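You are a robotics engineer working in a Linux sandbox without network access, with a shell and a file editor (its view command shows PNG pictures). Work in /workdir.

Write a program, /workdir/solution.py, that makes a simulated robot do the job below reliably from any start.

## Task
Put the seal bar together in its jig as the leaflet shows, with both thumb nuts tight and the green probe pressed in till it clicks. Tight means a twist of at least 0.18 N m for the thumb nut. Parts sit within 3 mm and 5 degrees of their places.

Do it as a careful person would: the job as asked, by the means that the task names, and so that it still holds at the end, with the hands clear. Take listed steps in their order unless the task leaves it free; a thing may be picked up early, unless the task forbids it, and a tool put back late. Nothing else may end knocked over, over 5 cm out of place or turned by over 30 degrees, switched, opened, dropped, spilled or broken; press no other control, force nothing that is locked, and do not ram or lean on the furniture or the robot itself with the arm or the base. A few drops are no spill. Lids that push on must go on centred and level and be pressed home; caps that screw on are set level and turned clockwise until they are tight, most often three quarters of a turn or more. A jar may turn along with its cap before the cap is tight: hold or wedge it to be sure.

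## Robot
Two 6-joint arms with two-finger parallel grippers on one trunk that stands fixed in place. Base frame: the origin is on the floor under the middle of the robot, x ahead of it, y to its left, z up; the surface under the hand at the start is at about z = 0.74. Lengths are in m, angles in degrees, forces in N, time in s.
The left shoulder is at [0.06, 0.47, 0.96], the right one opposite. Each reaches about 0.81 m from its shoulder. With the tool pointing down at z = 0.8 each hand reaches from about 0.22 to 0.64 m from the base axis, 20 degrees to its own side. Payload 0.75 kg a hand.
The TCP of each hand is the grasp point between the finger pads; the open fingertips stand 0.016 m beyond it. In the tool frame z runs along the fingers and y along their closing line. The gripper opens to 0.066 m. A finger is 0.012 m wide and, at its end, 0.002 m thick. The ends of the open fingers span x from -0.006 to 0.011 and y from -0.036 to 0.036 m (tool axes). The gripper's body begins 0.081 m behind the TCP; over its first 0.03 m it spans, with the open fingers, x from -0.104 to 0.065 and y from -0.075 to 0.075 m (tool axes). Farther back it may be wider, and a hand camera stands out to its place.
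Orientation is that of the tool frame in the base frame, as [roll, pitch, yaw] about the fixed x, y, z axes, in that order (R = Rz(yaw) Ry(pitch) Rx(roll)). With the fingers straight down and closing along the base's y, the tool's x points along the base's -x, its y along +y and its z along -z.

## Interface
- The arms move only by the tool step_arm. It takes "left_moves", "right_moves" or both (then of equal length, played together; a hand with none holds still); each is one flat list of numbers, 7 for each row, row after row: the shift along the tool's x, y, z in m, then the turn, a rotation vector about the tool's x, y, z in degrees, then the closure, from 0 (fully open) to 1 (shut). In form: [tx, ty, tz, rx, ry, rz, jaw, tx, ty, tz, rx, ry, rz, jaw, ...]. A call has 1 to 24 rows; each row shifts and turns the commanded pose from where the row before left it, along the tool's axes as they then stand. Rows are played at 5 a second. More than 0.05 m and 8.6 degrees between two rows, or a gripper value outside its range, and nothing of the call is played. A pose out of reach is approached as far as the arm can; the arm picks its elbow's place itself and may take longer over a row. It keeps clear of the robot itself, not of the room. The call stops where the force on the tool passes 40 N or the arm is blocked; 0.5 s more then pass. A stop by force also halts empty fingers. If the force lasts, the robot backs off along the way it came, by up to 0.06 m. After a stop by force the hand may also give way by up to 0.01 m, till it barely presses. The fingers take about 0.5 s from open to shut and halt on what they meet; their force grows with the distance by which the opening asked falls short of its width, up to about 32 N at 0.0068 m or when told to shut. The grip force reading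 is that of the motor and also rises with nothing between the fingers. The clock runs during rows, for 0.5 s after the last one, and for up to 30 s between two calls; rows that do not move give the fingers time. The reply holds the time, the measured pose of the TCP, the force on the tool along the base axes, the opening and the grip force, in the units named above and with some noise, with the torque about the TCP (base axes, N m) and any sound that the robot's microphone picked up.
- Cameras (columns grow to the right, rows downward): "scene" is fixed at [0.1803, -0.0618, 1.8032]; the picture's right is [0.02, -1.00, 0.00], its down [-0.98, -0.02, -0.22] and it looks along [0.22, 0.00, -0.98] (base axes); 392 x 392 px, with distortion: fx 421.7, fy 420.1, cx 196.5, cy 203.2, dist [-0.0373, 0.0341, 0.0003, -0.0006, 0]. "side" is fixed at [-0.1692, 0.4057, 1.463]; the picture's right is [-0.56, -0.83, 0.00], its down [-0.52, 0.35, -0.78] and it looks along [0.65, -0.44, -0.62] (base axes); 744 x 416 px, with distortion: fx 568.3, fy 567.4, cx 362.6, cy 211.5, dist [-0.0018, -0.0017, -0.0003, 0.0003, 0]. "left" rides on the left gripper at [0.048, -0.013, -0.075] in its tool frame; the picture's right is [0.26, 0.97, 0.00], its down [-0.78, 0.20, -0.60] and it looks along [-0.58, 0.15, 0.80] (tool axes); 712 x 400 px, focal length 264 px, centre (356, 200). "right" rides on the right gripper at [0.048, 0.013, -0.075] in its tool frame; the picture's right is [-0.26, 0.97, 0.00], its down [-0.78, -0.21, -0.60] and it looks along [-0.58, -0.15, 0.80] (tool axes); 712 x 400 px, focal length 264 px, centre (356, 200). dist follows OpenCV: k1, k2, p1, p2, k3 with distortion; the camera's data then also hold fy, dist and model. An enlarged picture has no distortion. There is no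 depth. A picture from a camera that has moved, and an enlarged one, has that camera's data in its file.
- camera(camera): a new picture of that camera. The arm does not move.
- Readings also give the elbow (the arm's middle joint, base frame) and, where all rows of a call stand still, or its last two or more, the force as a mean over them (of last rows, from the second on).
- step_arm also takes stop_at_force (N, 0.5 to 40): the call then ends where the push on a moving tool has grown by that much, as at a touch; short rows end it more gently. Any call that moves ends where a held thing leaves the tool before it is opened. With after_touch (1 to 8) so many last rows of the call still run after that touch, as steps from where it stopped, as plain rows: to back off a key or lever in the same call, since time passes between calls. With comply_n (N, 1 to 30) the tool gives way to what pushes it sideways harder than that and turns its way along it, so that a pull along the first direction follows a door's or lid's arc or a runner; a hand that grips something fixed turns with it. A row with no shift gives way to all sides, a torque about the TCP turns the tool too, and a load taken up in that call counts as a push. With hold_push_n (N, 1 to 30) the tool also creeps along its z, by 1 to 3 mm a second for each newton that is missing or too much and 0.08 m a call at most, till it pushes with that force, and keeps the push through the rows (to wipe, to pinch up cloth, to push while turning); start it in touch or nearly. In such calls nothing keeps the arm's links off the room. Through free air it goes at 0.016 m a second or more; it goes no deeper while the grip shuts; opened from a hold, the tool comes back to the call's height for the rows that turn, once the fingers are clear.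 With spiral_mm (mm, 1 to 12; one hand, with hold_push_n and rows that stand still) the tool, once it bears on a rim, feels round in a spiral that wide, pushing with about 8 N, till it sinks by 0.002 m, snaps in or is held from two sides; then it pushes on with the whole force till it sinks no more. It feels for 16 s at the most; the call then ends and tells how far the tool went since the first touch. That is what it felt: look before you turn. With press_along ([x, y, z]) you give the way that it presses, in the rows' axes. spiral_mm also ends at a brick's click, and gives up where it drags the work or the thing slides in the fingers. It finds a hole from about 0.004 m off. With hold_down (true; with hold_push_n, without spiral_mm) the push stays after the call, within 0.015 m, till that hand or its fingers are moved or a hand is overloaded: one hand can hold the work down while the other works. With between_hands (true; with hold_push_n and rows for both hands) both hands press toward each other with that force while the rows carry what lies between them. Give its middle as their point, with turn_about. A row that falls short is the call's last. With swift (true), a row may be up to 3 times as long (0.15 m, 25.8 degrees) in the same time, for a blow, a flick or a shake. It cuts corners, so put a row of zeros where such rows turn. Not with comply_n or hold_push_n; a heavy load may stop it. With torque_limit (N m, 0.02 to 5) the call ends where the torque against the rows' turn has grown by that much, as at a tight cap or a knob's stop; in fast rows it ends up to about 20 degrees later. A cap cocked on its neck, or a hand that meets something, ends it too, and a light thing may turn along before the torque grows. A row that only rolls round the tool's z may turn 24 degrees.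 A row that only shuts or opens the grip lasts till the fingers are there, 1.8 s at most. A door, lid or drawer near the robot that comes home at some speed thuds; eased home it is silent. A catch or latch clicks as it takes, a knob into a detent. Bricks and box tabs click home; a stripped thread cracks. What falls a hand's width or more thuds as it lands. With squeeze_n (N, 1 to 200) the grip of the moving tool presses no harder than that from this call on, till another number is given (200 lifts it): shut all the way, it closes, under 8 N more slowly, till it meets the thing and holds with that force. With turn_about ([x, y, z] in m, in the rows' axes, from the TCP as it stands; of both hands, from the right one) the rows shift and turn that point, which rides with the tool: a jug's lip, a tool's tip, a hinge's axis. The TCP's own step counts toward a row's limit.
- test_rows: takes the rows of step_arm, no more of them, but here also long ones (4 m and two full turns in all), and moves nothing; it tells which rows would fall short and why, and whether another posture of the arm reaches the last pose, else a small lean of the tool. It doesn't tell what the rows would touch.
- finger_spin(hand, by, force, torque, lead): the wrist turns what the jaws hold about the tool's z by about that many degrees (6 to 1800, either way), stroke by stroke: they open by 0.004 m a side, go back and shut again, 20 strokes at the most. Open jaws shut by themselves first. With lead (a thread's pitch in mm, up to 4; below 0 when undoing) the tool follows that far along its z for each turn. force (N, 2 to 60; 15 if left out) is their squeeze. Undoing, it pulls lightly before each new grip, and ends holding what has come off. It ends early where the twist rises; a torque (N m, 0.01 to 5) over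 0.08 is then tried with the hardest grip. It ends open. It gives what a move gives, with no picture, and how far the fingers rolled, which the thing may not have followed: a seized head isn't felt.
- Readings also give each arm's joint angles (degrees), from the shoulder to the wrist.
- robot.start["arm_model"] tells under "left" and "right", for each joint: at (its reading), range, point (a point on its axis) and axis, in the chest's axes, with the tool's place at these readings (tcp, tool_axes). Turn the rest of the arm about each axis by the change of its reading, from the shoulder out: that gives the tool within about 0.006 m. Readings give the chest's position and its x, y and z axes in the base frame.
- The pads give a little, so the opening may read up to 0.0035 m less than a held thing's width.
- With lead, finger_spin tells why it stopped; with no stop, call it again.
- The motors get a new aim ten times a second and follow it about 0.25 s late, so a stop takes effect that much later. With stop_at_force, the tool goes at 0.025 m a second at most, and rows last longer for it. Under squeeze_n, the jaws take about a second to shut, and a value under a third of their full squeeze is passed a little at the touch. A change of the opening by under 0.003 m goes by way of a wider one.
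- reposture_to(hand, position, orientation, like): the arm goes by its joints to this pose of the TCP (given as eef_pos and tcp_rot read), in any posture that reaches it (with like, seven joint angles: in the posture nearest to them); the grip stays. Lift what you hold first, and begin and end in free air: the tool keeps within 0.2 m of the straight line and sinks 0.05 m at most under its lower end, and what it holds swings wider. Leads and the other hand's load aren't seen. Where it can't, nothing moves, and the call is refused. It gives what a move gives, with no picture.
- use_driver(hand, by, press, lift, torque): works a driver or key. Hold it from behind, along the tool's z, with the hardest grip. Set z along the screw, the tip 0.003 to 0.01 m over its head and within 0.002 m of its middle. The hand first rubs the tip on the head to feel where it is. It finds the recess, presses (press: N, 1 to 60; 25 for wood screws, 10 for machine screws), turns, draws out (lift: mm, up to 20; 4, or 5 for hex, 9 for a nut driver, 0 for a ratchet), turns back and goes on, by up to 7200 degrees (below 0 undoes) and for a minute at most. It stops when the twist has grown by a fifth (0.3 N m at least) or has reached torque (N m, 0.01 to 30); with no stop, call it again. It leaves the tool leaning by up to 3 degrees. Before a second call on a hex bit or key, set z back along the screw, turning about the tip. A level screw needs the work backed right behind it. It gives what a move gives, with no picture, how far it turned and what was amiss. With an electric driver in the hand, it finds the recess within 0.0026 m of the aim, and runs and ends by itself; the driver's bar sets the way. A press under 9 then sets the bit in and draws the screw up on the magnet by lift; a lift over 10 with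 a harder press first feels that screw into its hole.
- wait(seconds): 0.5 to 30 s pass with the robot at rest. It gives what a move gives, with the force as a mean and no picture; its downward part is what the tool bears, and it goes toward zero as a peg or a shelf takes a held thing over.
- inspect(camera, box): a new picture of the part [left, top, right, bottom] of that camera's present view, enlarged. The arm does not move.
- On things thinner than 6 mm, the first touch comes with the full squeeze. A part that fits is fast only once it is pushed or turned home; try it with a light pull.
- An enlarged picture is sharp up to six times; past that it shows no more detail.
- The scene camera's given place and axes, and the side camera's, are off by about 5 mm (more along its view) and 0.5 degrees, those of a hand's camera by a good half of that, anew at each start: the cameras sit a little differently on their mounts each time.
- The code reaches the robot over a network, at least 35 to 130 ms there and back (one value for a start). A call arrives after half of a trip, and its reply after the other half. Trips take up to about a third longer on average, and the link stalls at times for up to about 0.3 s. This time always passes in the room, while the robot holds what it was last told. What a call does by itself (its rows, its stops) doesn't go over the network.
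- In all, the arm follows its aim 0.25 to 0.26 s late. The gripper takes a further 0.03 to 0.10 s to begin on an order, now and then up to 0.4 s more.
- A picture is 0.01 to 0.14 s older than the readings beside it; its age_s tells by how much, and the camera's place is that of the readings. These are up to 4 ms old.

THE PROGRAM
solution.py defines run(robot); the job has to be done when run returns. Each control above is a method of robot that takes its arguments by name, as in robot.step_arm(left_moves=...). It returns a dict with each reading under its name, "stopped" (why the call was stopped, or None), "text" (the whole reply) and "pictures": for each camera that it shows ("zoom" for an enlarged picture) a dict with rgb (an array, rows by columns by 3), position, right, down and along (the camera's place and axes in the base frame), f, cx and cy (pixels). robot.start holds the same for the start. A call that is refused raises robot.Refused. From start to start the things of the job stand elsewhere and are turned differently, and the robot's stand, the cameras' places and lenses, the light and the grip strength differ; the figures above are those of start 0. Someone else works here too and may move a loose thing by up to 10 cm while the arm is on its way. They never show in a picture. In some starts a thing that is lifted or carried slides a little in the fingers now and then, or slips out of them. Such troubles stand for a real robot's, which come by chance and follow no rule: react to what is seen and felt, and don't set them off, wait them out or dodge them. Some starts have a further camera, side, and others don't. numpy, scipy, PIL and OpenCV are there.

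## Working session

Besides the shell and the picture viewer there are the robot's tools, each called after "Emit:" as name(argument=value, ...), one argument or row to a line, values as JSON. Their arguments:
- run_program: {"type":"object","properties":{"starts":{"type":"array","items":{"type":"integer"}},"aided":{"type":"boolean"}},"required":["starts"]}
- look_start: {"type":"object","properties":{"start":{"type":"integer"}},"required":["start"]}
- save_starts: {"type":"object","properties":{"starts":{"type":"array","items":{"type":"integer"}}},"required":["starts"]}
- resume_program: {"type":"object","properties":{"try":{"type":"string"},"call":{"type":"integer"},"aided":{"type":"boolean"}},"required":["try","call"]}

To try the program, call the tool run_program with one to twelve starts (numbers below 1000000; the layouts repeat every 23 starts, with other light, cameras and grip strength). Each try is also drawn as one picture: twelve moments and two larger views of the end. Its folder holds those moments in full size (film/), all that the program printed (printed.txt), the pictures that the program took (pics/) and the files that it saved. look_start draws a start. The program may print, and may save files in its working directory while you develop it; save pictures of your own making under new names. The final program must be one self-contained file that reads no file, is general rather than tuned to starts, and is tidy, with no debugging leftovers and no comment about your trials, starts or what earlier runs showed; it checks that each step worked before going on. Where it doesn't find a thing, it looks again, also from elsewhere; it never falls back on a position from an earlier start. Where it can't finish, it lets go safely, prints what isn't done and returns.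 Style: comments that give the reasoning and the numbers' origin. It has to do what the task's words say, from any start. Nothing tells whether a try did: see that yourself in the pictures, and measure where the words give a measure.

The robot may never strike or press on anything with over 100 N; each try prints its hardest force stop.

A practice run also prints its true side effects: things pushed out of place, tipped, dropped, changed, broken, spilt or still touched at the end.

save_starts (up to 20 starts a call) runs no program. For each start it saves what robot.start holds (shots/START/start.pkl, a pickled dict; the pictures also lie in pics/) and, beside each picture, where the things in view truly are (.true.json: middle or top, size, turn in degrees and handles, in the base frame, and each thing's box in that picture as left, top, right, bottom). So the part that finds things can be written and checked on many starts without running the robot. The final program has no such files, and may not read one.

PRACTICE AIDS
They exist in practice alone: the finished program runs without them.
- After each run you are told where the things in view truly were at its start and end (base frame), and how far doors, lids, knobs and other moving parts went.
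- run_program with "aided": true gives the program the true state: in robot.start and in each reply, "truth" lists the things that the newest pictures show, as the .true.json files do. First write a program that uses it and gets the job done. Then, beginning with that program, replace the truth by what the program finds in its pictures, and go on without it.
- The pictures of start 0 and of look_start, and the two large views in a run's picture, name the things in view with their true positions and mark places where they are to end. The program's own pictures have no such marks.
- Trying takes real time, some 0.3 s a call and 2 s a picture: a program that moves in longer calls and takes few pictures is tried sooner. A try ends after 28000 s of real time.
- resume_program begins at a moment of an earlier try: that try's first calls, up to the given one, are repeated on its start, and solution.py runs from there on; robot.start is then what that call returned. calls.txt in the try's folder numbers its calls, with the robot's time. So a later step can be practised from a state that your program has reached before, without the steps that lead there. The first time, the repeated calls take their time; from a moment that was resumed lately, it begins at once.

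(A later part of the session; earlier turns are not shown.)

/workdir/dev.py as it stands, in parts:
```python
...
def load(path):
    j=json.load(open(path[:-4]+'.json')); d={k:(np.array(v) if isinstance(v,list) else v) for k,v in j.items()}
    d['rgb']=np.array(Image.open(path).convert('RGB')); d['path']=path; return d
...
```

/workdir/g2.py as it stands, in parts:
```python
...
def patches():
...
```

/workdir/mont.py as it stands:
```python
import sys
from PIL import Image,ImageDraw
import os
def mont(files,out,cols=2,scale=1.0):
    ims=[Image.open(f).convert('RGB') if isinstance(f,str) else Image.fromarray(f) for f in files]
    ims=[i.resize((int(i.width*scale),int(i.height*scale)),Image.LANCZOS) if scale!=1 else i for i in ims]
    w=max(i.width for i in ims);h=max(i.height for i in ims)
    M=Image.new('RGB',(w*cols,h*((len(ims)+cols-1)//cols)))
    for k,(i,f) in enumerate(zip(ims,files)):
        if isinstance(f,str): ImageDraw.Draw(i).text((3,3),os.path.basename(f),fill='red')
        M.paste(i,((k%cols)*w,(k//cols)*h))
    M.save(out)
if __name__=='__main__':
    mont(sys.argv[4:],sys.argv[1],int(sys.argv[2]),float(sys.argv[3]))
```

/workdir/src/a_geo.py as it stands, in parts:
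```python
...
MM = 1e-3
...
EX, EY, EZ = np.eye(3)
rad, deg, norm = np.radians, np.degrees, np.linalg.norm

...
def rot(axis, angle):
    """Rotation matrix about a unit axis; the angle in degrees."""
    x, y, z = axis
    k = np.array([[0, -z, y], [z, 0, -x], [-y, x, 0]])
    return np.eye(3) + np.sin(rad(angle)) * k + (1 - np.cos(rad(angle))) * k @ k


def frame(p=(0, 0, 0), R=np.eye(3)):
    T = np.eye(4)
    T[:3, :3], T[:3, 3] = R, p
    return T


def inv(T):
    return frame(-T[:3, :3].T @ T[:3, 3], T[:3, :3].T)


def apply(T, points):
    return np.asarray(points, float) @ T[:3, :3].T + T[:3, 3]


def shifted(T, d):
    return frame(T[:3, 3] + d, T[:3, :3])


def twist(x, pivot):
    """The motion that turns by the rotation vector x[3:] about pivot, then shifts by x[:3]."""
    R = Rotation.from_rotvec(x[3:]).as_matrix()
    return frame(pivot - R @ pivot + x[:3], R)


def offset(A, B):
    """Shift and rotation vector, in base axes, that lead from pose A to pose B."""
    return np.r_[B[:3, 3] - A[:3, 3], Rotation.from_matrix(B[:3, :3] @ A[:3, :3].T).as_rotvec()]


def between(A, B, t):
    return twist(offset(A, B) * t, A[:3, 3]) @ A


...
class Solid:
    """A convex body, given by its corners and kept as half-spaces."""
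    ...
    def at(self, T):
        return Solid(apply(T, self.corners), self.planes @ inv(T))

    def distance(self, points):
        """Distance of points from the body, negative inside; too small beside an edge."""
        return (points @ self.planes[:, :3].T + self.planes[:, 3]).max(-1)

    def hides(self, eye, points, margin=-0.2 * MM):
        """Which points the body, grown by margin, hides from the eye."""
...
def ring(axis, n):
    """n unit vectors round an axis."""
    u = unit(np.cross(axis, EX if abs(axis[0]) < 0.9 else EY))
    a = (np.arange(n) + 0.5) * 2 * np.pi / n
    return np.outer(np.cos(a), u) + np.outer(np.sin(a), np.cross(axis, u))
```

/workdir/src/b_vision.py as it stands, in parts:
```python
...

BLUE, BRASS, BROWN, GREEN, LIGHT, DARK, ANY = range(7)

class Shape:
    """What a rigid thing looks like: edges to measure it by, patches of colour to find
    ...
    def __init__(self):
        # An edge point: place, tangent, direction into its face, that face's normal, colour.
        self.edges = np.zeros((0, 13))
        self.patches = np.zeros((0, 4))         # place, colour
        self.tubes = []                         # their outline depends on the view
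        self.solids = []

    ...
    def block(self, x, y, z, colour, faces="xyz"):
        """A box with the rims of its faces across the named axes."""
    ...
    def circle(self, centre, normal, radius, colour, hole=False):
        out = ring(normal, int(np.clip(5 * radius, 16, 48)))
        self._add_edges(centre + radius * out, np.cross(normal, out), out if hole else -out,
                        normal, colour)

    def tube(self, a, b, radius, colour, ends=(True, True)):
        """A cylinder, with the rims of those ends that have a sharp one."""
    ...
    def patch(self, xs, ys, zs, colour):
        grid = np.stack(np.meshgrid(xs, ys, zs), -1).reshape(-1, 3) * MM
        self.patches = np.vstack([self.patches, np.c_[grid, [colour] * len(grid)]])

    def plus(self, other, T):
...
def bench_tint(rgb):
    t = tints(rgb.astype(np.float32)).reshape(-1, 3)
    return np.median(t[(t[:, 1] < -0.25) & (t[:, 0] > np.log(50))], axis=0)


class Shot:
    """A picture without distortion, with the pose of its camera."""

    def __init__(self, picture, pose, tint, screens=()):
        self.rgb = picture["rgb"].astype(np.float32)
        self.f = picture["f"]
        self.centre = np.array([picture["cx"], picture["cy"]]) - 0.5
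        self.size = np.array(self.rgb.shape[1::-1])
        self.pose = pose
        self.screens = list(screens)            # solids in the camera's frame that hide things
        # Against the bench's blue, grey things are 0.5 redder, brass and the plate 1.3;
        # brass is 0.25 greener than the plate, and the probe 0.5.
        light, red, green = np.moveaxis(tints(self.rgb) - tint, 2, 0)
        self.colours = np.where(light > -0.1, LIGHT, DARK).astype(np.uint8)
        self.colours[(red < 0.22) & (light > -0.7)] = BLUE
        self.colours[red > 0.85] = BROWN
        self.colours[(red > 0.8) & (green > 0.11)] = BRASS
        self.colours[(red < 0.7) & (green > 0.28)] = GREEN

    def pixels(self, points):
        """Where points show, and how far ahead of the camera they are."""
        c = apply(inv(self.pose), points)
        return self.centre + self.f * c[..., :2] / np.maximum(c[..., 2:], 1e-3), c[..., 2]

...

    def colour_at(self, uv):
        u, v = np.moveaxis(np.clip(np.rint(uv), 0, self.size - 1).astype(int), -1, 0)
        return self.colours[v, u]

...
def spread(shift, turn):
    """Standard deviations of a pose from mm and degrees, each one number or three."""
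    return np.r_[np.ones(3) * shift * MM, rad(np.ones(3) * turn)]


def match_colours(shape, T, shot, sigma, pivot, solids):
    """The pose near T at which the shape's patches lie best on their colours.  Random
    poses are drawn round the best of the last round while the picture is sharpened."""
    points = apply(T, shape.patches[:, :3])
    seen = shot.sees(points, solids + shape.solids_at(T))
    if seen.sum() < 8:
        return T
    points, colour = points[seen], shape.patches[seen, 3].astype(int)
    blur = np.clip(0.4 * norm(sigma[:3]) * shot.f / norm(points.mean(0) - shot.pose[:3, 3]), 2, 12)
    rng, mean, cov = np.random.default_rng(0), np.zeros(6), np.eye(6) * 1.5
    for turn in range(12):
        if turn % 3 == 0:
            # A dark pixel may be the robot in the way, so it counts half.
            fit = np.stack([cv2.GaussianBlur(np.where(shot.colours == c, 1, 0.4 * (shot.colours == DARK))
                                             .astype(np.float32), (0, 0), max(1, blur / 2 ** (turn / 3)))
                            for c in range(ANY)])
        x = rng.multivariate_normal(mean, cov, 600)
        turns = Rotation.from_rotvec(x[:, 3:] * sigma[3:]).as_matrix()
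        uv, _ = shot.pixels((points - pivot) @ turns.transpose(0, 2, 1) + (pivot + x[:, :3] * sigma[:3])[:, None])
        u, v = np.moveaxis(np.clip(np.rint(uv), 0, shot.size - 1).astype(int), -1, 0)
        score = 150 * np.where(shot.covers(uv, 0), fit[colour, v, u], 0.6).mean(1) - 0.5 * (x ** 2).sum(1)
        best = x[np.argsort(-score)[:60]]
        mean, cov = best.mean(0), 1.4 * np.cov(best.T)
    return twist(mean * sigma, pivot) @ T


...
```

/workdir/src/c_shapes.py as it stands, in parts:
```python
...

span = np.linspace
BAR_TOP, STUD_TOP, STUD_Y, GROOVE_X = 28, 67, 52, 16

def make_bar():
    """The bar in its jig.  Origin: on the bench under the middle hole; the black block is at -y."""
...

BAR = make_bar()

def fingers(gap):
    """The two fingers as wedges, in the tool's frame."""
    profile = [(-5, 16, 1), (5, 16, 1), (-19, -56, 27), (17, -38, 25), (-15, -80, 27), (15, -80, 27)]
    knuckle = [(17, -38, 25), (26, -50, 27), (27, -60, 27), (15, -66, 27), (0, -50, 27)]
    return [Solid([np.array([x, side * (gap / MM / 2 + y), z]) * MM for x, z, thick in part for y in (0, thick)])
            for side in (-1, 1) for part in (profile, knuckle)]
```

```bash
cd /workdir && cat > src/d_arm.py <<'E'


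# ---------------------------------------------------------------- the arms
# Link lengths follow from robot.start["arm_model"].  The joints are waist, shoulder, elbow,
# forearm roll, wrist pitch and tool roll, in radians about z, y, y, z, y, z.

ELBOW, FOREARM, HAND = np.array([0.0595, 0, 0.3]), 0.3, 0.1998
UPPER, STRAIGHT = norm(ELBOW), np.arctan2(ELBOW[0], ELBOW[2])
# Inside the joints' ranges, and clear of the straight elbow and the straight wrist.
LOWEST = rad([-120, -60, deg(STRAIGHT) + 9, -110, 16, -171])
HIGHEST = rad([120, 67, 160, 110, 120, 171])
# Half the play that friction leaves between a joint and its aim.
SLACK = rad([0.35, 0.75, 0.6, 0.4, 0.4, 0.5])
WIDEST = 0.066


class Trouble(Exception):
    """A step did not work out; the job looks again and tries anew."""


def spin(axis, angles):
    return Rotation.from_rotvec(np.multiply.outer(angles, axis)).as_matrix()


def links(q, side):
    """Frames at the elbow, the wrist and the TCP, for one set of joints or a stack."""
    q0, q1, q2, q3, q4, q5 = np.asarray(q).T
    upper = spin(EZ, q0) @ spin(EY, q1)
    fore = upper @ spin(EY, q2) @ spin(EZ, q3)
    tool = fore @ spin(EY, q4) @ spin(EZ, q5)
    elbow = shoulder(side) + upper @ ELBOW
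    wrist = elbow + FOREARM * fore[..., 2]
    return frame(elbow, upper), frame(wrist, fore), frame(wrist + HAND * tool[..., 2], tool)


def shoulder(side):
    return np.array([0.06, -0.47 * side, 0.96])


def solve_joints(T, side):
    """The joints, elbow up, for a pose of the TCP or a stack; out of reach the elbow is straight."""
    x, y, z = (T[..., :3, 3] - HAND * T[..., :3, 2] - shoulder(side)).T
    bend = np.arccos(np.clip((x * x + y * y + z * z - UPPER ** 2 - FOREARM ** 2) / (2 * UPPER * FOREARM), -1, 1))
    waist = np.arctan2(y, x)
    lift = np.arctan2(np.hypot(x, y), z) - np.arctan2(FOREARM * np.sin(bend), UPPER + FOREARM * np.cos(bend))
    W = np.swapaxes(spin(EZ, waist) @ spin(EY, lift + bend), -1, -2) @ T[..., :3, :3]
    return np.stack([waist, lift - STRAIGHT, bend + STRAIGHT, np.arctan2(W[..., 1, 2], W[..., 0, 2]),
                     np.arccos(np.clip(W[..., 2, 2], -1, 1)), np.arctan2(W[..., 2, 1], -W[..., 2, 0])], -1)


def leaning(azimuth, tilt, roll=0):
    """The tool tilted from straight down toward an azimuth; at roll 0 its camera is underneath."""
    return rot(EZ, azimuth) @ rot(EY, 180 - tilt) @ rot(EZ, roll)


def jacobian(function, x):
    """How the pose function(x) moves with each number in x."""
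    here = function(x)
    return np.array([offset(here, function(x + d)) for d in 1e-5 * np.eye(len(x))]).T / 1e-5


class Arm:
    """One arm.  Its poses are true ones, of the point between the fingertips' middles: the
    readings are corrected by what the hand's camera has seen of the bar."""

    # What may be off, as seen from the hand's camera: the joints' zeros, the hand on the
    # wrist, and the shoulder's place against the scene camera's idea of the bar.
    DOUBT = np.r_[rad([1.5, 1.3, 1.3, 4, 2.5, 2.5]), spread(2, 0.3), np.array([7, 7, 3]) * MM]

    def __init__(self, robot, name):
        self.robot, self.name = robot, name
        self.side = 1 if name == "right" else -1
        self.errors, self.doubt, self.sightings = np.zeros(15), np.diag(self.DOUBT ** 2), []
        self.read(robot.start)
        self.aim, self.opening = self.q, self.gap
        self.edges = np.array([-SLACK, SLACK])  # aim minus joint at which it begins to move
        camera = camera_pose(robot.start["pictures"][name])
        self.mount = shifted(inv(self.reading) @ camera, -5 * MM * EX)
        self.tint = None

    # -- where the hand is

    def read(self, reply):
        self.reply = reply
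        turned = Rotation.from_euler("xyz", reply[self.name + "_tcp_rot"], degrees=True)
        self.reading = frame(reply[self.name + "_eef_pos"], turned.as_matrix())
        self.gap = reply[self.name + "_finger_gap"]
        # The joints are given to 0.1 degree only, a millimetre at the hand; the pose refines them.
        q = rad(np.delete(reply[self.name + "_joint angles"], 2)) * [self.side, 1, 1, self.side, 1, self.side]
        J = jacobian(lambda x: links(x, self.side)[2], q)
        noise = np.diag(spread(0.05, 0.03) ** 2) / rad(0.03) ** 2
        self.q = q + J.T @ np.linalg.solve(J @ J.T + noise, offset(links(q, self.side)[2], self.reading))

    def pose_at(self, q, errors=None):
        e = self.errors if errors is None else errors
        return shifted(links(q + e[:6], self.side)[2] @ twist(e[6:12], np.zeros(3)), e[12:])

    def joints_for(self, T):
        e = self.errors
        return solve_joints(shifted(T, -e[12:]) @ inv(twist(e[6:12], np.zeros(3))), self.side) - e[:6]

    def room(self, q):
        """How far joints are from their limits, in degrees; below 0 they are beyond."""
        q_true = q + self.errors[:6] * [0, 0, 1, 0, 0, 0]
        return deg(np.minimum(np.minimum(q, q_true) - LOWEST, HIGHEST - q).min(-1))

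    @property
    def pose(self):
        return self.pose_at(self.q)

    def pose_doubt(self):
        """Standard deviations of the hand's pose."""
        J = jacobian(lambda e: self.pose_at(self.q, e), self.errors)
        return np.hypot(np.sqrt(np.diag(J @ self.doubt @ J.T)), spread(1, 0.25))

    def learn(self, true_pose, cov):
        """Take in a sighting of where the hand truly is, and fit the errors to all so far."""
        cov = cov + np.diag(spread(0.8, 0.2) ** 2)
        self.sightings.append((self.q, true_pose, np.linalg.inv(cov)))
        for _ in range(3):
            information, pull = np.diag(self.DOUBT ** -2), -self.errors / self.DOUBT ** 2
            for q, seen, weight in self.sightings:
                J = jacobian(lambda e: self.pose_at(q, e), self.errors)
                information += J.T @ weight @ J
                pull += J.T @ weight @ offset(self.pose_at(q), seen)
            self.doubt = np.linalg.inv(information)
            self.errors = self.errors + self.doubt @ pull

    def solids(self):
        elbow, wrist, _ = links(self.q + self.errors[:6], self.side)
        limbs = [UPPER_ARM.at(shifted(elbow, self.errors[12:])), LOWER_ARM.at(shifted(wrist, self.errors[12:]))]
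        return limbs + [s.at(self.pose) for s in fingers(self.gap) + GRIPPER]

    # -- moving

    def play(self, aims, **options):
        """Send joint aims as rows.  Returns why the robot stopped, if it did."""
        for first in range(0, len(aims), 24):
            poses = links(np.vstack([self.aim, aims[first:first + 24]]), self.side)[2]
            steps = inv(poses[:-1]) @ poses[1:]
            rows = np.c_[steps[:, :3, 3], Rotation.from_matrix(steps[:, :3, :3]).as_rotvec(degrees=True),
                         [np.clip(1 - self.opening / WIDEST, 0, 1)] * len(steps)]
            self.read(self.robot.step_arm(**{self.name + "_moves": rows.ravel().tolist()}, **options))
            if self.reply["stopped"]:
                self.aim = self.q
                return self.reply["stopped"]
            self.aim = aims[first:first + 24][-1]
        return None

    def follow(self, path, pace=20, free=True, **options):
        """Go through joint positions at pace mm a row.  A joint moves only once its aim has
        crossed the slack, so each aim leads by the edge on the side to which it turns."""
        start, qs = self.q, [self.q]
        for goal in path:
            step = offset(*links(np.array([qs[-1], goal]), self.side)[2])
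            turn = max(norm(step[3:]), abs(goal - qs[-1]).max())
            n = int(max(norm(step[:3]) / (pace * MM), deg(turn) / min(6.5, 0.4 * pace + 1))) + 1
            qs += list(np.linspace(qs[-1], goal, n + 1)[1:])
        way = np.diff(qs, axis=0)
        way = np.sign(way) * (abs(way) > rad(0.025))
        aims = qs[1:] + self.edges.mean(0) + way * np.diff(self.edges, axis=0) / 2
        stopped = self.play(np.vstack([aims, aims[-1]]), **options)
        if free and not stopped:
            self.learn_edges(start, qs[-1], way[-1])
        return stopped

    def learn_edges(self, start, goal, way):
        """The lag that is left after a free move is the edge on that side."""
        far = abs(goal - start).max() > rad(3)
        for j in np.flatnonzero(way):
            side, lag = int(way[j] > 0), self.aim[j] - self.q[j]
            if far:
                self.edges[:, j] += lag - self.edges[side, j]
            elif abs(self.q[j] - start[j]) > rad(0.03):
                self.edges[side, j] = lag
            else:
                self.edges[side, j] = lag + way[j] * rad(0.05)
            width = np.clip(self.edges[1, j] - self.edges[0, j], SLACK[j], 3.5 * SLACK[j])
            self.edges[1 - side, j] = self.edges[side, j] - way[j] * width

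    def line(self, goal, start=None):
        """Joint positions along the straight line to a pose."""
        start = self.pose if start is None else start
        step = offset(start, goal)
        n = int(max(norm(step[:3]) / (10 * MM), deg(norm(step[3:])) / 5)) + 1
        return self.joints_for(np.array([between(start, goal, t) for t in span(0, 1, n + 1)[1:]]))

    def move(self, goal, pace=10, **options):
        path = self.line(goal)
        if self.room(path).min() < -3.5:
            raise Trouble("a move is out of reach")
        stopped = self.follow(path, pace, **options)
        if stopped:
            raise Trouble(stopped)

    def settle(self, goal, within=0.5):
        """Creep up to a pose till the hand is within so many mm of it, 50 mm round the TCP."""
        for _ in range(7):
            miss = offset(self.pose, goal)
            if np.hypot(norm(miss[:3]), 50 * MM * norm(miss[3:])) < within * MM:
                break
            self.move(goal)

    def grip(self, opening, rows=3, **options):
        """Work the fingers with the aims in the middle of the slack, where no joint creeps."""
        self.opening = opening
        return self.play(np.array([self.q + self.edges.mean(0)] * rows), **options)
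E
python3 - <<'E'
import re
s=open('/workdir/src/a_geo.py').read()
s=s.replace('''def frame(p=(0, 0, 0), R=np.eye(3)):
    T = np.eye(4)
    T[:3, :3], T[:3, 3] = R, p
    return T


def inv(T):
    return frame(-T[:3, :3].T @ T[:3, 3], T[:3, :3].T)
''','''def frame(p=(0, 0, 0), R=np.eye(3)):
    """A pose as a 4 x 4 matrix, or a stack of them."""
    T = np.zeros(np.broadcast_shapes(np.shape(p)[:-1], np.shape(R)[:-2]) + (4, 4))
    T[..., :3, :3], T[..., :3, 3], T[..., 3, 3] = R, p, 1
    return T


inv = np.linalg.inv
''').replace("return frame(T[:3, 3] + d, T[:3, :3])","return frame(T[..., :3, 3] + d, T[..., :3, :3])")
s=s.replace("rad, deg, norm = np.radians, np.degrees, np.linalg.norm","rad, deg, norm, inv, span = np.radians, np.degrees, np.linalg.norm, np.linalg.inv, np.linspace").replace("inv = np.linalg.inv\n\n\ndef apply","def apply")
open('/workdir/src/a_geo.py','w').write(s)
s=open('/workdir/src/c_shapes.py').read().replace("span = np.linspace\n","")
open('/workdir/src/c_shapes.py','w').write(s)
E
sed -n 1,45p src/a_geo.py; python3 mont.py v/a.png 5 .8 $(for i in 0 1 2 3 4 5 6 7 8 9 10 11 12 13 14 15 17 18 19; do ls shots/$i/pics/*scene.png; done)
```

```text
import numpy as np
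import cv2
from scipy.spatial import ConvexHull
from scipy.spatial.transform import Rotation

MM = 1e-3
TABLE = 0.74                                    # height of the bench top
EX, EY, EZ = np.eye(3)
rad, deg, norm, inv, span = np.radians, np.degrees, np.linalg.norm, np.linalg.inv, np.linspace


# ---------------------------------------------------------------- geometry

def unit(v):
    v = np.asarray(v, float)
    return v / norm(v, axis=-1, keepdims=True)


def rot(axis, angle):
    """Rotation matrix about a unit axis; the angle in degrees."""
    x, y, z = axis
    k = np.array([[0, -z, y], [z, 0, -x], [-y, x, 0]])
    return np.eye(3) + np.sin(rad(angle)) * k + (1 - np.cos(rad(angle))) * k @ k


def frame(p=(0, 0, 0), R=np.eye(3)):
    """A pose as a 4 x 4 matrix, or a stack of them."""
    T = np.zeros(np.broadcast_shapes(np.shape(p)[:-1], np.shape(R)[:-2]) + (4, 4))
    T[..., :3, :3], T[..., :3, 3], T[..., 3, 3] = R, p, 1
    return T


def apply(T, points):
    return np.asarray(points, float) @ T[:3, :3].T + T[:3, 3]


def shifted(T, d):
    return frame(T[..., :3, 3] + d, T[..., :3, :3])


def twist(x, pivot):
    """The motion that turns by the rotation vector x[3:] about pivot, then shifts by x[:3]."""
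    R = Rotation.from_rotvec(x[3:]).as_matrix()
    return frame(pivot - R @ pivot + x[:3], R)
```

View /workdir/v/a.png

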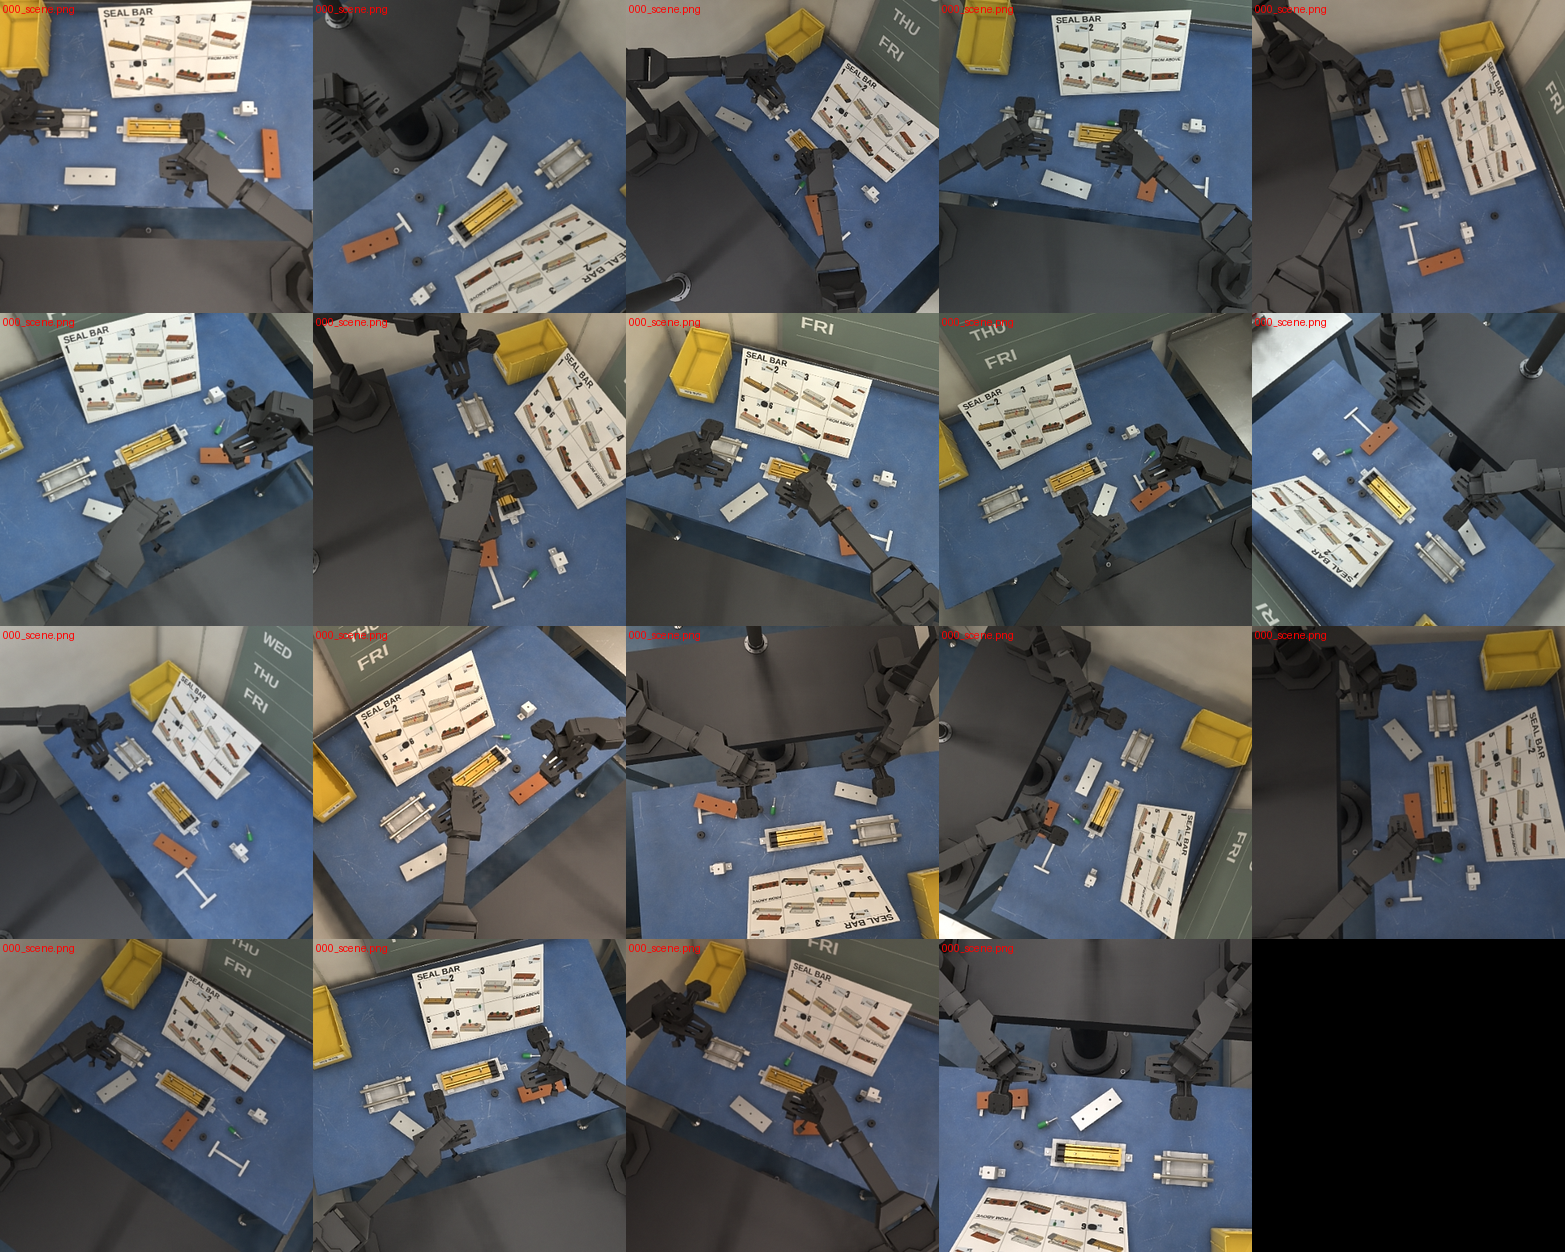

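```bash
cd /workdir && python3 - <<'E'
s=open('src/b_vision.py').read()
s=s.replace("BLUE, BRASS, BROWN, GREEN, LIGHT, DARK, ANY = range(7)","""BLUE, BRASS, BROWN, GREEN, LIGHT, DARK, UNSEEN, ANY = range(8)
# How well a pixel's colour (column) suits the one expected (row).  Steel takes any colour
# but the bench's, and a dark pixel may be a shadow or the robot.
SUITS = np.eye(8, dtype=np.float32)
SUITS[:, UNSEEN], SUITS[:DARK, DARK], SUITS[ANY, BRASS:UNSEEN] = 0.6, 0.3, 1""")
s=s.replace('''            # A dark pixel may be the robot in the way, so it counts half.
            fit = np.stack([cv2.GaussianBlur(np.where(shot.colours == c, 1, 0.4 * (shot.colours == DARK))
                                             .astype(np.float32), (0, 0), max(1, blur / 2 ** (turn / 3)))
                            for c in range(ANY)])
''','''            fit = np.stack([cv2.GaussianBlur(SUITS[c][shot.colours], (0, 0), max(1, blur / 2 ** (turn / 3)))
                            for c in wanted])
''')
s=s.replace('''    points, colour = points[seen], shape.patches[seen, 3].astype(int)
''','''    points = points[seen]
    wanted, colour = np.unique(shape.patches[seen, 3].astype(int), return_inverse=True)
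''')
s=s.replace('''    """A picture without distortion, with the pose of its camera."""

    def __init__(self, picture, pose, tint, screens=()):''','''    """A picture without distortion, with the pose of its camera.  Screens are the solids
    of the robot that may be in the way."""

    def __init__(self, picture, pose, tint, screens=()):''')
s=s.replace('''        self.screens = list(screens)            # solids in the camera's frame that hide things
''','')
s=s.replace('''        self.colours[(red < 0.7) & (green > 0.28)] = GREEN
''','''        self.colours[(red < 0.7) & (green > 0.28)] = GREEN
        self.screens = [solid.at(inv(pose)) for solid in screens]
''')
s=s.replace('''    def colour_at(self, uv):''','''    def plan(self, points):
        """The colour behind each of many points, with the robot blanked out."""
        v, u = np.mgrid[2:self.size[1]:4, 2:self.size[0]:4]
        rays = np.c_[(np.c_[u.ravel(), v.ravel()] - self.centre) / self.f, np.ones(u.size)]
        hidden = np.zeros(u.size, np.uint8)
        for solid in self.screens:
            hidden |= solid.hides(np.zeros(3), 2 * rays, MM)
        hidden = cv2.resize(cv2.dilate(hidden.reshape(u.shape), None), self.colours.shape[::-1])
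        uv, depth = self.pixels(points)
        uv[depth < 0.02] = -1
        return cv2.remap(np.where(hidden, UNSEEN, self.colours).astype(np.uint8), uv.astype(np.float32), None,
                         cv2.INTER_NEAREST, borderValue=UNSEEN)

    def colour_at(self, uv):''')
s=s.replace('''class Shot:''','''def camera_pose(picture):
    axes = np.array([picture["right"], picture["down"], picture["along"]]).T
    return frame(picture["position"], Rotation.from_matrix(axes).as_matrix())


class Shot:''')
s=s.replace('''        self.tubes = []   ''','''        self.surroundings = np.zeros((0, 4))    # the same for the bench round it
        self.tubes = []   ''')
s=s.replace('''        grid = np.stack(np.meshgrid(xs, ys, zs), -1).reshape(-1, 3) * MM
        self.patches = np.vstack([self.patches, np.c_[grid, [colour] * len(grid)]])
''','''        grid = np.stack(np.meshgrid(xs, ys, zs), -1).reshape(-1, 3) * MM
        self.patches = np.vstack([self.patches, np.c_[grid, [colour] * len(grid)]])
''')
s=s.replace('''        self.surroundings = np.zeros((0, 4))    # the same for the bench round it
''','')
open('src/b_vision.py','w').write(s)
s=open('src/c_shapes.py').read()
s=s[:s.index("BAR = make_bar()")]
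s+='''def make_heater():
    """Along y, about its middle; the ceramic end is at -y."""
    s = Shape()
    s.tube((0, -69, 0), (0, 91, 0), 6, ANY, (False, True))
    s.tube((0, -88, 0), (0, -70, 0), 8.5, ANY, (False, False))
    s.circle((0, -91, 0), -EY, 3.5, ANY)
    s.patch((-4, 0, 4), span(-64, 86, 12), 3, ANY)
    s.patch((-6, 0, 6), span(-86, -72, 4), 5, LIGHT)
    s.patch((-13, 13), span(-90, -74, 5), 0, BLUE)
    s.patch((-11, 11), span(80, 92, 5), 0, BLUE)
    s.patch(span(-9, 9, 5), (-99, 99), 0, BLUE)
    return s


def make_slab(thickness, colour):
    """The clamp or the plate: along y, about the middle of its underside."""
    s = Shape()
    s.block((-27, 27), (-80, 80), (0, thickness), colour)
    for y in (-STUD_Y, 0, STUD_Y):
        s.circle((0, y, thickness), EZ, 3.75, colour, hole=True)
    s.patch((-23, -10, 10, 23), span(-76, 76, 12), thickness, colour)
    s.patch((-35, 35), span(-76, 76, 12), thickness / 2, BLUE)
    s.patch(span(-24, 24, 6), (-88, 88), thickness / 2, BLUE)
    return s


def make_nut():
    """Upright, about the middle of its underside."""
    s = Shape()
    s.tube((0, 0, 5), (0, 0, 19), 13.8, DARK)
    s.solids.append(box((-6, 6), (-6, 6), (0, 5)))
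    s.circle((0, 0, 19), EZ, 3.5, ANY, hole=True)
    for x, y, _ in ring(EZ, 12):
        s.patch(11 * x, 11 * y, 19, DARK)
        s.patch(6 * x, 6 * y, 19, DARK)
        s.patch(21 * x, 21 * y, 12, BLUE)
    return s


def make_probe():
    """Along y, about the middle of its handle; the tip is at -y."""
    s = Shape()
    s.tube((0, -12, 0), (0, 12, 0), 9, GREEN, (False, False))
    s.circle((0, 14, 0), EY, 7, GREEN)
    s.tube((0, -20, 0), (0, -14, 0), 7, ANY, (True, False))
    s.tube((0, -52, 0), (0, -20, 0), 2.2, ANY, (True, False))
    s.patch((-6, 0, 6), span(-11, 11, 6), 5, GREEN)
    s.patch((-3, 3), -17, 5, ANY)
    s.patch(0, span(-49, -23, 10), 2, ANY)
    s.patch((-14, 14), span(-14, 14, 4), 0, BLUE)
    s.patch((-7, 7), span(-48, -28, 3), 0, BLUE)
    s.patch((-6, 0, 6), 20, 0, BLUE)
    return s


def make_rack():
    """The heaters' rack, about the middle of its foot."""
    s = Shape()
    s.block((-49, 49), (-70, 70), (0, 4), LIGHT, "z")
    s.solids += [box((-47, 47), (y - 6, y + 6), (4, 24)) for y in (-55, 55)]
    s.patch((-45, -10, 10, 45), span(-64, 64, 8), 4, LIGHT)
    s.patch((-56, 56), span(-64, 64, 10), 0, BLUE)
    s.patch((-46, -9, 0, 9, 46), (-79, 79), 0, BLUE)
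    return s


def fingertips(gap):
    """The edges of the last 20 mm of the fingers, which the hand's camera sees against the bench."""
    s = Shape()
    for side in (-1, 1):
        y = side * (gap / MM / 2 - 0.43)
        s.line((-4.9, y, 16), (4.9, y, 16), -EZ, -side * EY, DARK, 0.7)
        s.line((-4.9, y, 16), (-11.65, y + side * 1.8, -4), EX, -side * EY, DARK, 1)
        s.line((4.9, y + side * 2.05, 16), (8.85, y + side * 10.9, -4), -side * EY, EX, DARK, 1)
    return s


def fingers(gap):
    """The two fingers as wedges, in the tool's frame."""
    blade = [(-5, 16, 2), (5, 16, 2), (-12, -4, 8), (-22, -56, 27), (17, -38, 26), (-18, -80, 27), (15, -80, 27)]
    knuckle = [(17, -38, 25), (26, -50, 27), (27, -60, 27), (15, -66, 27), (0, -50, 27)]
    return [Solid([np.array([x, side * (gap / MM / 2 + y), z]) * MM for x, z, thick in part for y in (0, thick)])
            for side in (-1, 1) for part in (blade, knuckle)]


# The rest of the hand: rail, motor, the camera in use and the spare one opposite; and the arm.
GRIPPER = [box((-24, 20), (-77, 77), (-108, -78)), box((-34, 26), (-30, 30), (-215, -100)),
           box((46, 63), (-24, 24), (-96, -78)),
           Solid([np.array([x, y, z]) * MM for y in (-25, 25) for x, z in
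                  ((-107, -95), (-116, -118), (-70, -138), (-30, -140), (-30, -115), (-62, -110))])]
LOWER_ARM, UPPER_ARM = box((-40, 40), (-48, 48), (-330, 20)), box((-100, 40), (-55, 55), (-330, 45))
BAR, RACK = make_bar(), make_rack()
'''
open('src/c_shapes.py','w').write(s)
E
cat > src/e_bench.py <<'E'


# ---------------------------------------------------------------- the bench

# The plan of the bench, in cells of 1 mm: rows along x, columns along y.
CORNER = np.array([0.1, -0.7])
GRID = np.dstack(np.mgrid[:820, :1400]) * MM + CORNER


def cells(points):
    """Row and column of the plan under each point."""
    index = np.clip(np.rint((points[..., :2] - CORNER) / MM), 0, np.array(GRID.shape[:2]) - 1)
    return tuple(np.moveaxis(index.astype(int), -1, 0))


def disc(radius):
    return cv2.getStructuringElement(cv2.MORPH_ELLIPSE, (2 * radius + 1, 2 * radius + 1))


def wider_than(mask, radius):
    """The parts of a mask into which a disc of that radius fits."""
    core = cv2.distanceTransform(mask.astype(np.uint8), cv2.DIST_L2, 5) > radius
    return cv2.distanceTransform((~core).astype(np.uint8), cv2.DIST_L2, 5) <= radius + 1


def plan_view(shots, height):
    """The colours that the pictures show, laid on a level plane so high above the bench."""
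    points = np.dstack([GRID[::2, ::2], np.full(GRID[::2, ::2].shape[:2], TABLE + height)])
    plan = np.full(points.shape[:2], UNSEEN, np.uint8)
    for shot in shots:
        plan = np.where(plan == UNSEEN, shot.plan(points), plan)
    return plan.repeat(2, 0).repeat(2, 1)


def candidates(shape, rest, shots, yaws, count=4):
    """The poses on the bench, the likeliest first, at which the shape's patches lie on their
    colours.  rest is its pose at the plan's origin, above the bench top."""
    points, colour = apply(rest, shape.patches[:, :3]), shape.patches[:, 3].astype(int)
    own = np.flatnonzero(colour != BLUE)
    plan = plan_view(shots, points[own, 2].mean())
    suits = np.stack([cv2.blur(SUITS[c][plan], (3, 3)) for c in range(len(SUITS))])
    # Only where its innermost patch fits, on things much smaller than the leaflet.
    key = own[norm(points[own, :2], axis=1).argmin()]
    likely = (suits[colour[key]] > 0.7) & ~wider_than(plan != BLUE, 75)
    where = GRID[::3, ::3][likely[::3, ::3]]
    if len(where) == 0:
        return []
    scores = np.array([suits[(colour, *cells(where[:, None] + ((points - points[key]) @ rot(EZ, yaw).T)[:, :2]))]
                       .mean(1) for yaw in yaws])
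    found = []
    while len(found) < count and scores.max() > 0.62:
        turn, k = np.unravel_index(scores.argmax(), scores.shape)
        R = rot(EZ, yaws[turn])
        found.append(frame(np.r_[where[k] - (R @ points[key])[:2], TABLE], R) @ rest)
        scores[:, norm(where - where[k], axis=1) < 20 * MM] = 0
    return found


class Relief:
    """How high things stand on the bench, for keeping the hand and its load clear of them."""

    def __init__(self, heights):
        self.heights, self.grown = heights, {}

    def plus(self, solids):
        heights = self.heights.copy()
        for solid in solids:
            (top, left), (bottom, right) = np.transpose(cells(np.array([solid.corners.min(0), solid.corners.max(0)])))
            area = np.s_[top:bottom + 1, left:right + 1]
            roofs = solid.planes[solid.planes[:, 2] > 0.02]
            z = (-(GRID[area] @ roofs[:, :2].T + roofs[:, 3]) / roofs[:, 2]).min(-1)
            inside = solid.distance(np.dstack([GRID[area], z])) < 0.5 * MM
            heights[area] = np.where(inside, np.maximum(z, heights[area]), heights[area])
        return Relief(heights)

    def clearance(self, poses, points, radius):
        """For each pose, how high its lowest point is over whatever lies within radius mm of it."""
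        if radius not in self.grown:
            self.grown[radius] = cv2.dilate(self.heights, disc(radius))
        placed = points @ poses[..., :3, :3].swapaxes(-1, -2) + poses[..., None, :3, 3]
        return (placed[..., 2] - self.grown[radius][cells(placed)]).min(-1)


def relief(shots, known):
    """What is not blue stands on the bench.  Known solids have their own height; for the rest
    the width tells it: the plate's thin rest is 10 mm high, the probe's stand 45 mm, and
    the leaflet and the bin are walls."""
    plan = plan_view(shots, 0)
    outlines, _ = cv2.findContours(wider_than(plan == BLUE, 15).astype(np.uint8), cv2.RETR_EXTERNAL,
                                   cv2.CHAIN_APPROX_SIMPLE)
    bench = cv2.fillConvexPoly(np.zeros_like(plan), cv2.convexHull(max(outlines, key=cv2.contourArea)), 1)
    explained, eye = np.zeros_like(plan), shots[0].pose[:3, 3]
    for solid in known:
        rays = solid.corners - eye
        shadow = np.vstack([eye + rays * (TABLE - eye[2]) / rays[:, 2:], solid.corners])
        cv2.fillConvexPoly(explained, cv2.convexHull(np.transpose(cells(shadow)[::-1]).astype(np.int32)), 1)
    other = (plan != BLUE) & (plan != UNSEEN) & (cv2.dilate(explained, disc(4)) == 0)
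    heights = np.full(plan.shape, TABLE, np.float32)
    for radius, height in ((2.5, 11), (13, 48), (40, 300)):
        heights[wider_than(other, radius) & (cv2.erode(bench, disc(6)) > 0)] = TABLE + height * MM
    return Relief(heights).plus(known + [DECK]), (plan == BLUE) & (bench > 0)
E
cat >> src/c_shapes.py <<'E'
DECK = box((0, 200), (-600, 600), (700, 850))   # the robot's own, in the base frame
E
cat > src/f_eyes.py <<'E'


# ---------------------------------------------------------------- the cameras

class Eyes:
    """The scene camera and the hands' cameras, all tied to the bar."""

    def __init__(self, robot, arms):
        self.robot, self.arms, self.start = robot, arms, robot.start["pictures"]
        self.scene_pose = camera_pose(self.start["scene"])
        self.tint = {}

    def pose(self, camera):
        arm = self.arms.get(camera)
        return arm.pose @ arm.mount if arm else self.scene_pose

    def shot(self, camera, box=None):
        """A new picture of the whole view or of a part; enlarging takes out the distortion."""
        rows, columns = self.start[camera]["rgb"].shape[:2]
        box = [0, 0, columns, rows] if box is None else [float(b) for b in box]
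        reply = self.robot.inspect(camera=camera, box=box)
        for arm in self.arms.values():
            arm.read(reply)
        picture = reply["pictures"]["zoom"]
        if camera not in self.tint:
            self.tint[camera] = bench_tint(picture["rgb"])
        screens = [s for arm in self.arms.values() for s in (fingers_of(arm) if arm.name == camera else arm.solids())]
        # An enlarged picture may look along an axis of its own.
        aside = inv(self.given(camera)) @ camera_pose(picture)
        return Shot(picture, self.pose(camera) @ frame(R=aside[:3, :3]), self.tint[camera], screens)

    def given(self, camera):
        arm, start = self.arms.get(camera), camera_pose(self.start[camera])
        return arm.reading @ arm.given_mount if arm else start

    def close_up(self, camera, points, margin=10 * MM):
        """A picture enlarged, up to six times, to the points and a margin round them."""
        view = self.start[camera]
        size = np.array(view["rgb"].shape[1::-1])
        local = apply(inv(self.pose(camera)), points)
        local = local[local[:, 2] > 0.02]
        if len(local) == 0:
            return self.shot(camera)
        uv = view["f"] * local[:, :2] / local[:, 2:] + [view["cx"], view["cy"]]
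        border = view["f"] * margin / local[:, 2].mean()
        low, high = np.clip(uv.min(0) - border, 0, size), np.clip(uv.max(0) + border, 0, size)
        half = size * max(1 / 6, ((high - low) / size).max()) / 2
        middle = np.clip((low + high) / 2, half, size - half)
        return self.shot(camera, np.r_[middle - half, middle + half])

    def overview(self):
        """The scene camera's view in four quarters."""
        size = np.array(self.start["scene"]["rgb"].shape[1::-1])
        return [self.shot("scene", np.r_[corner, corner + 0.52 * size])
                for corner in 0.48 * size * np.array([[0, 0], [0, 1], [1, 0], [1, 1]])]


def fingers_of(arm):
    return [s.at(arm.pose) for s in fingers(arm.gap)]
E
python3 - <<'E'
import json,glob,numpy as np
for a,b in(('009_left','010_zoom'),('004_scene','005_zoom')):
    for n in(a,b): print(n,json.load(open(f'/workdir/runs/006_start0/pics/{n}.json')))
E
```

```text
009_left {'position': [0.514, 0.0683, 0.973], 'right': [0.6485, -0.7167, 0.2566], 'down': [-0.7141, -0.4559, 0.5313], 'along': [-0.2639, -0.5277, -0.8074], 'f': 264.1, 'cx': 356.0, 'cy': 200.0, 'age_s': 0.027}
010_zoom {'position': [0.514, 0.0683, 0.973], 'right': [0.6485, -0.7167, 0.2566], 'down': [-0.7141, -0.4559, 0.5313], 'along': [-0.2638, -0.5277, -0.8074], 'f': 528.2, 'cx': 356.0, 'cy': 400.0, 'age_s': 0.05}
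004_scene {'position': [0.1803, -0.0618, 1.8032], 'right': [0.0198, -0.9998, 0.0], 'down': [-0.9756, -0.0194, -0.2187], 'along': [0.2187, 0.0043, -0.9758], 'f': 421.7, 'cx': 196.5, 'cy': 203.2, 'fy': 420.1, 'dist': [-0.0373, 0.0341, 0.0003, -0.0006, 0], 'model': 'radial', 'age_s': 0.064}
005_zoom {'position': [0.1803, -0.0618, 1.8032], 'right': [0.0198, -0.9998, 0.0], 'down': [-0.9756, -0.0194, -0.2187], 'along': [0.2187, 0.0043, -0.9758], 'f': 1676.6, 'cx': 203.3, 'cy': 368.0, 'age_s': 0.087}
```

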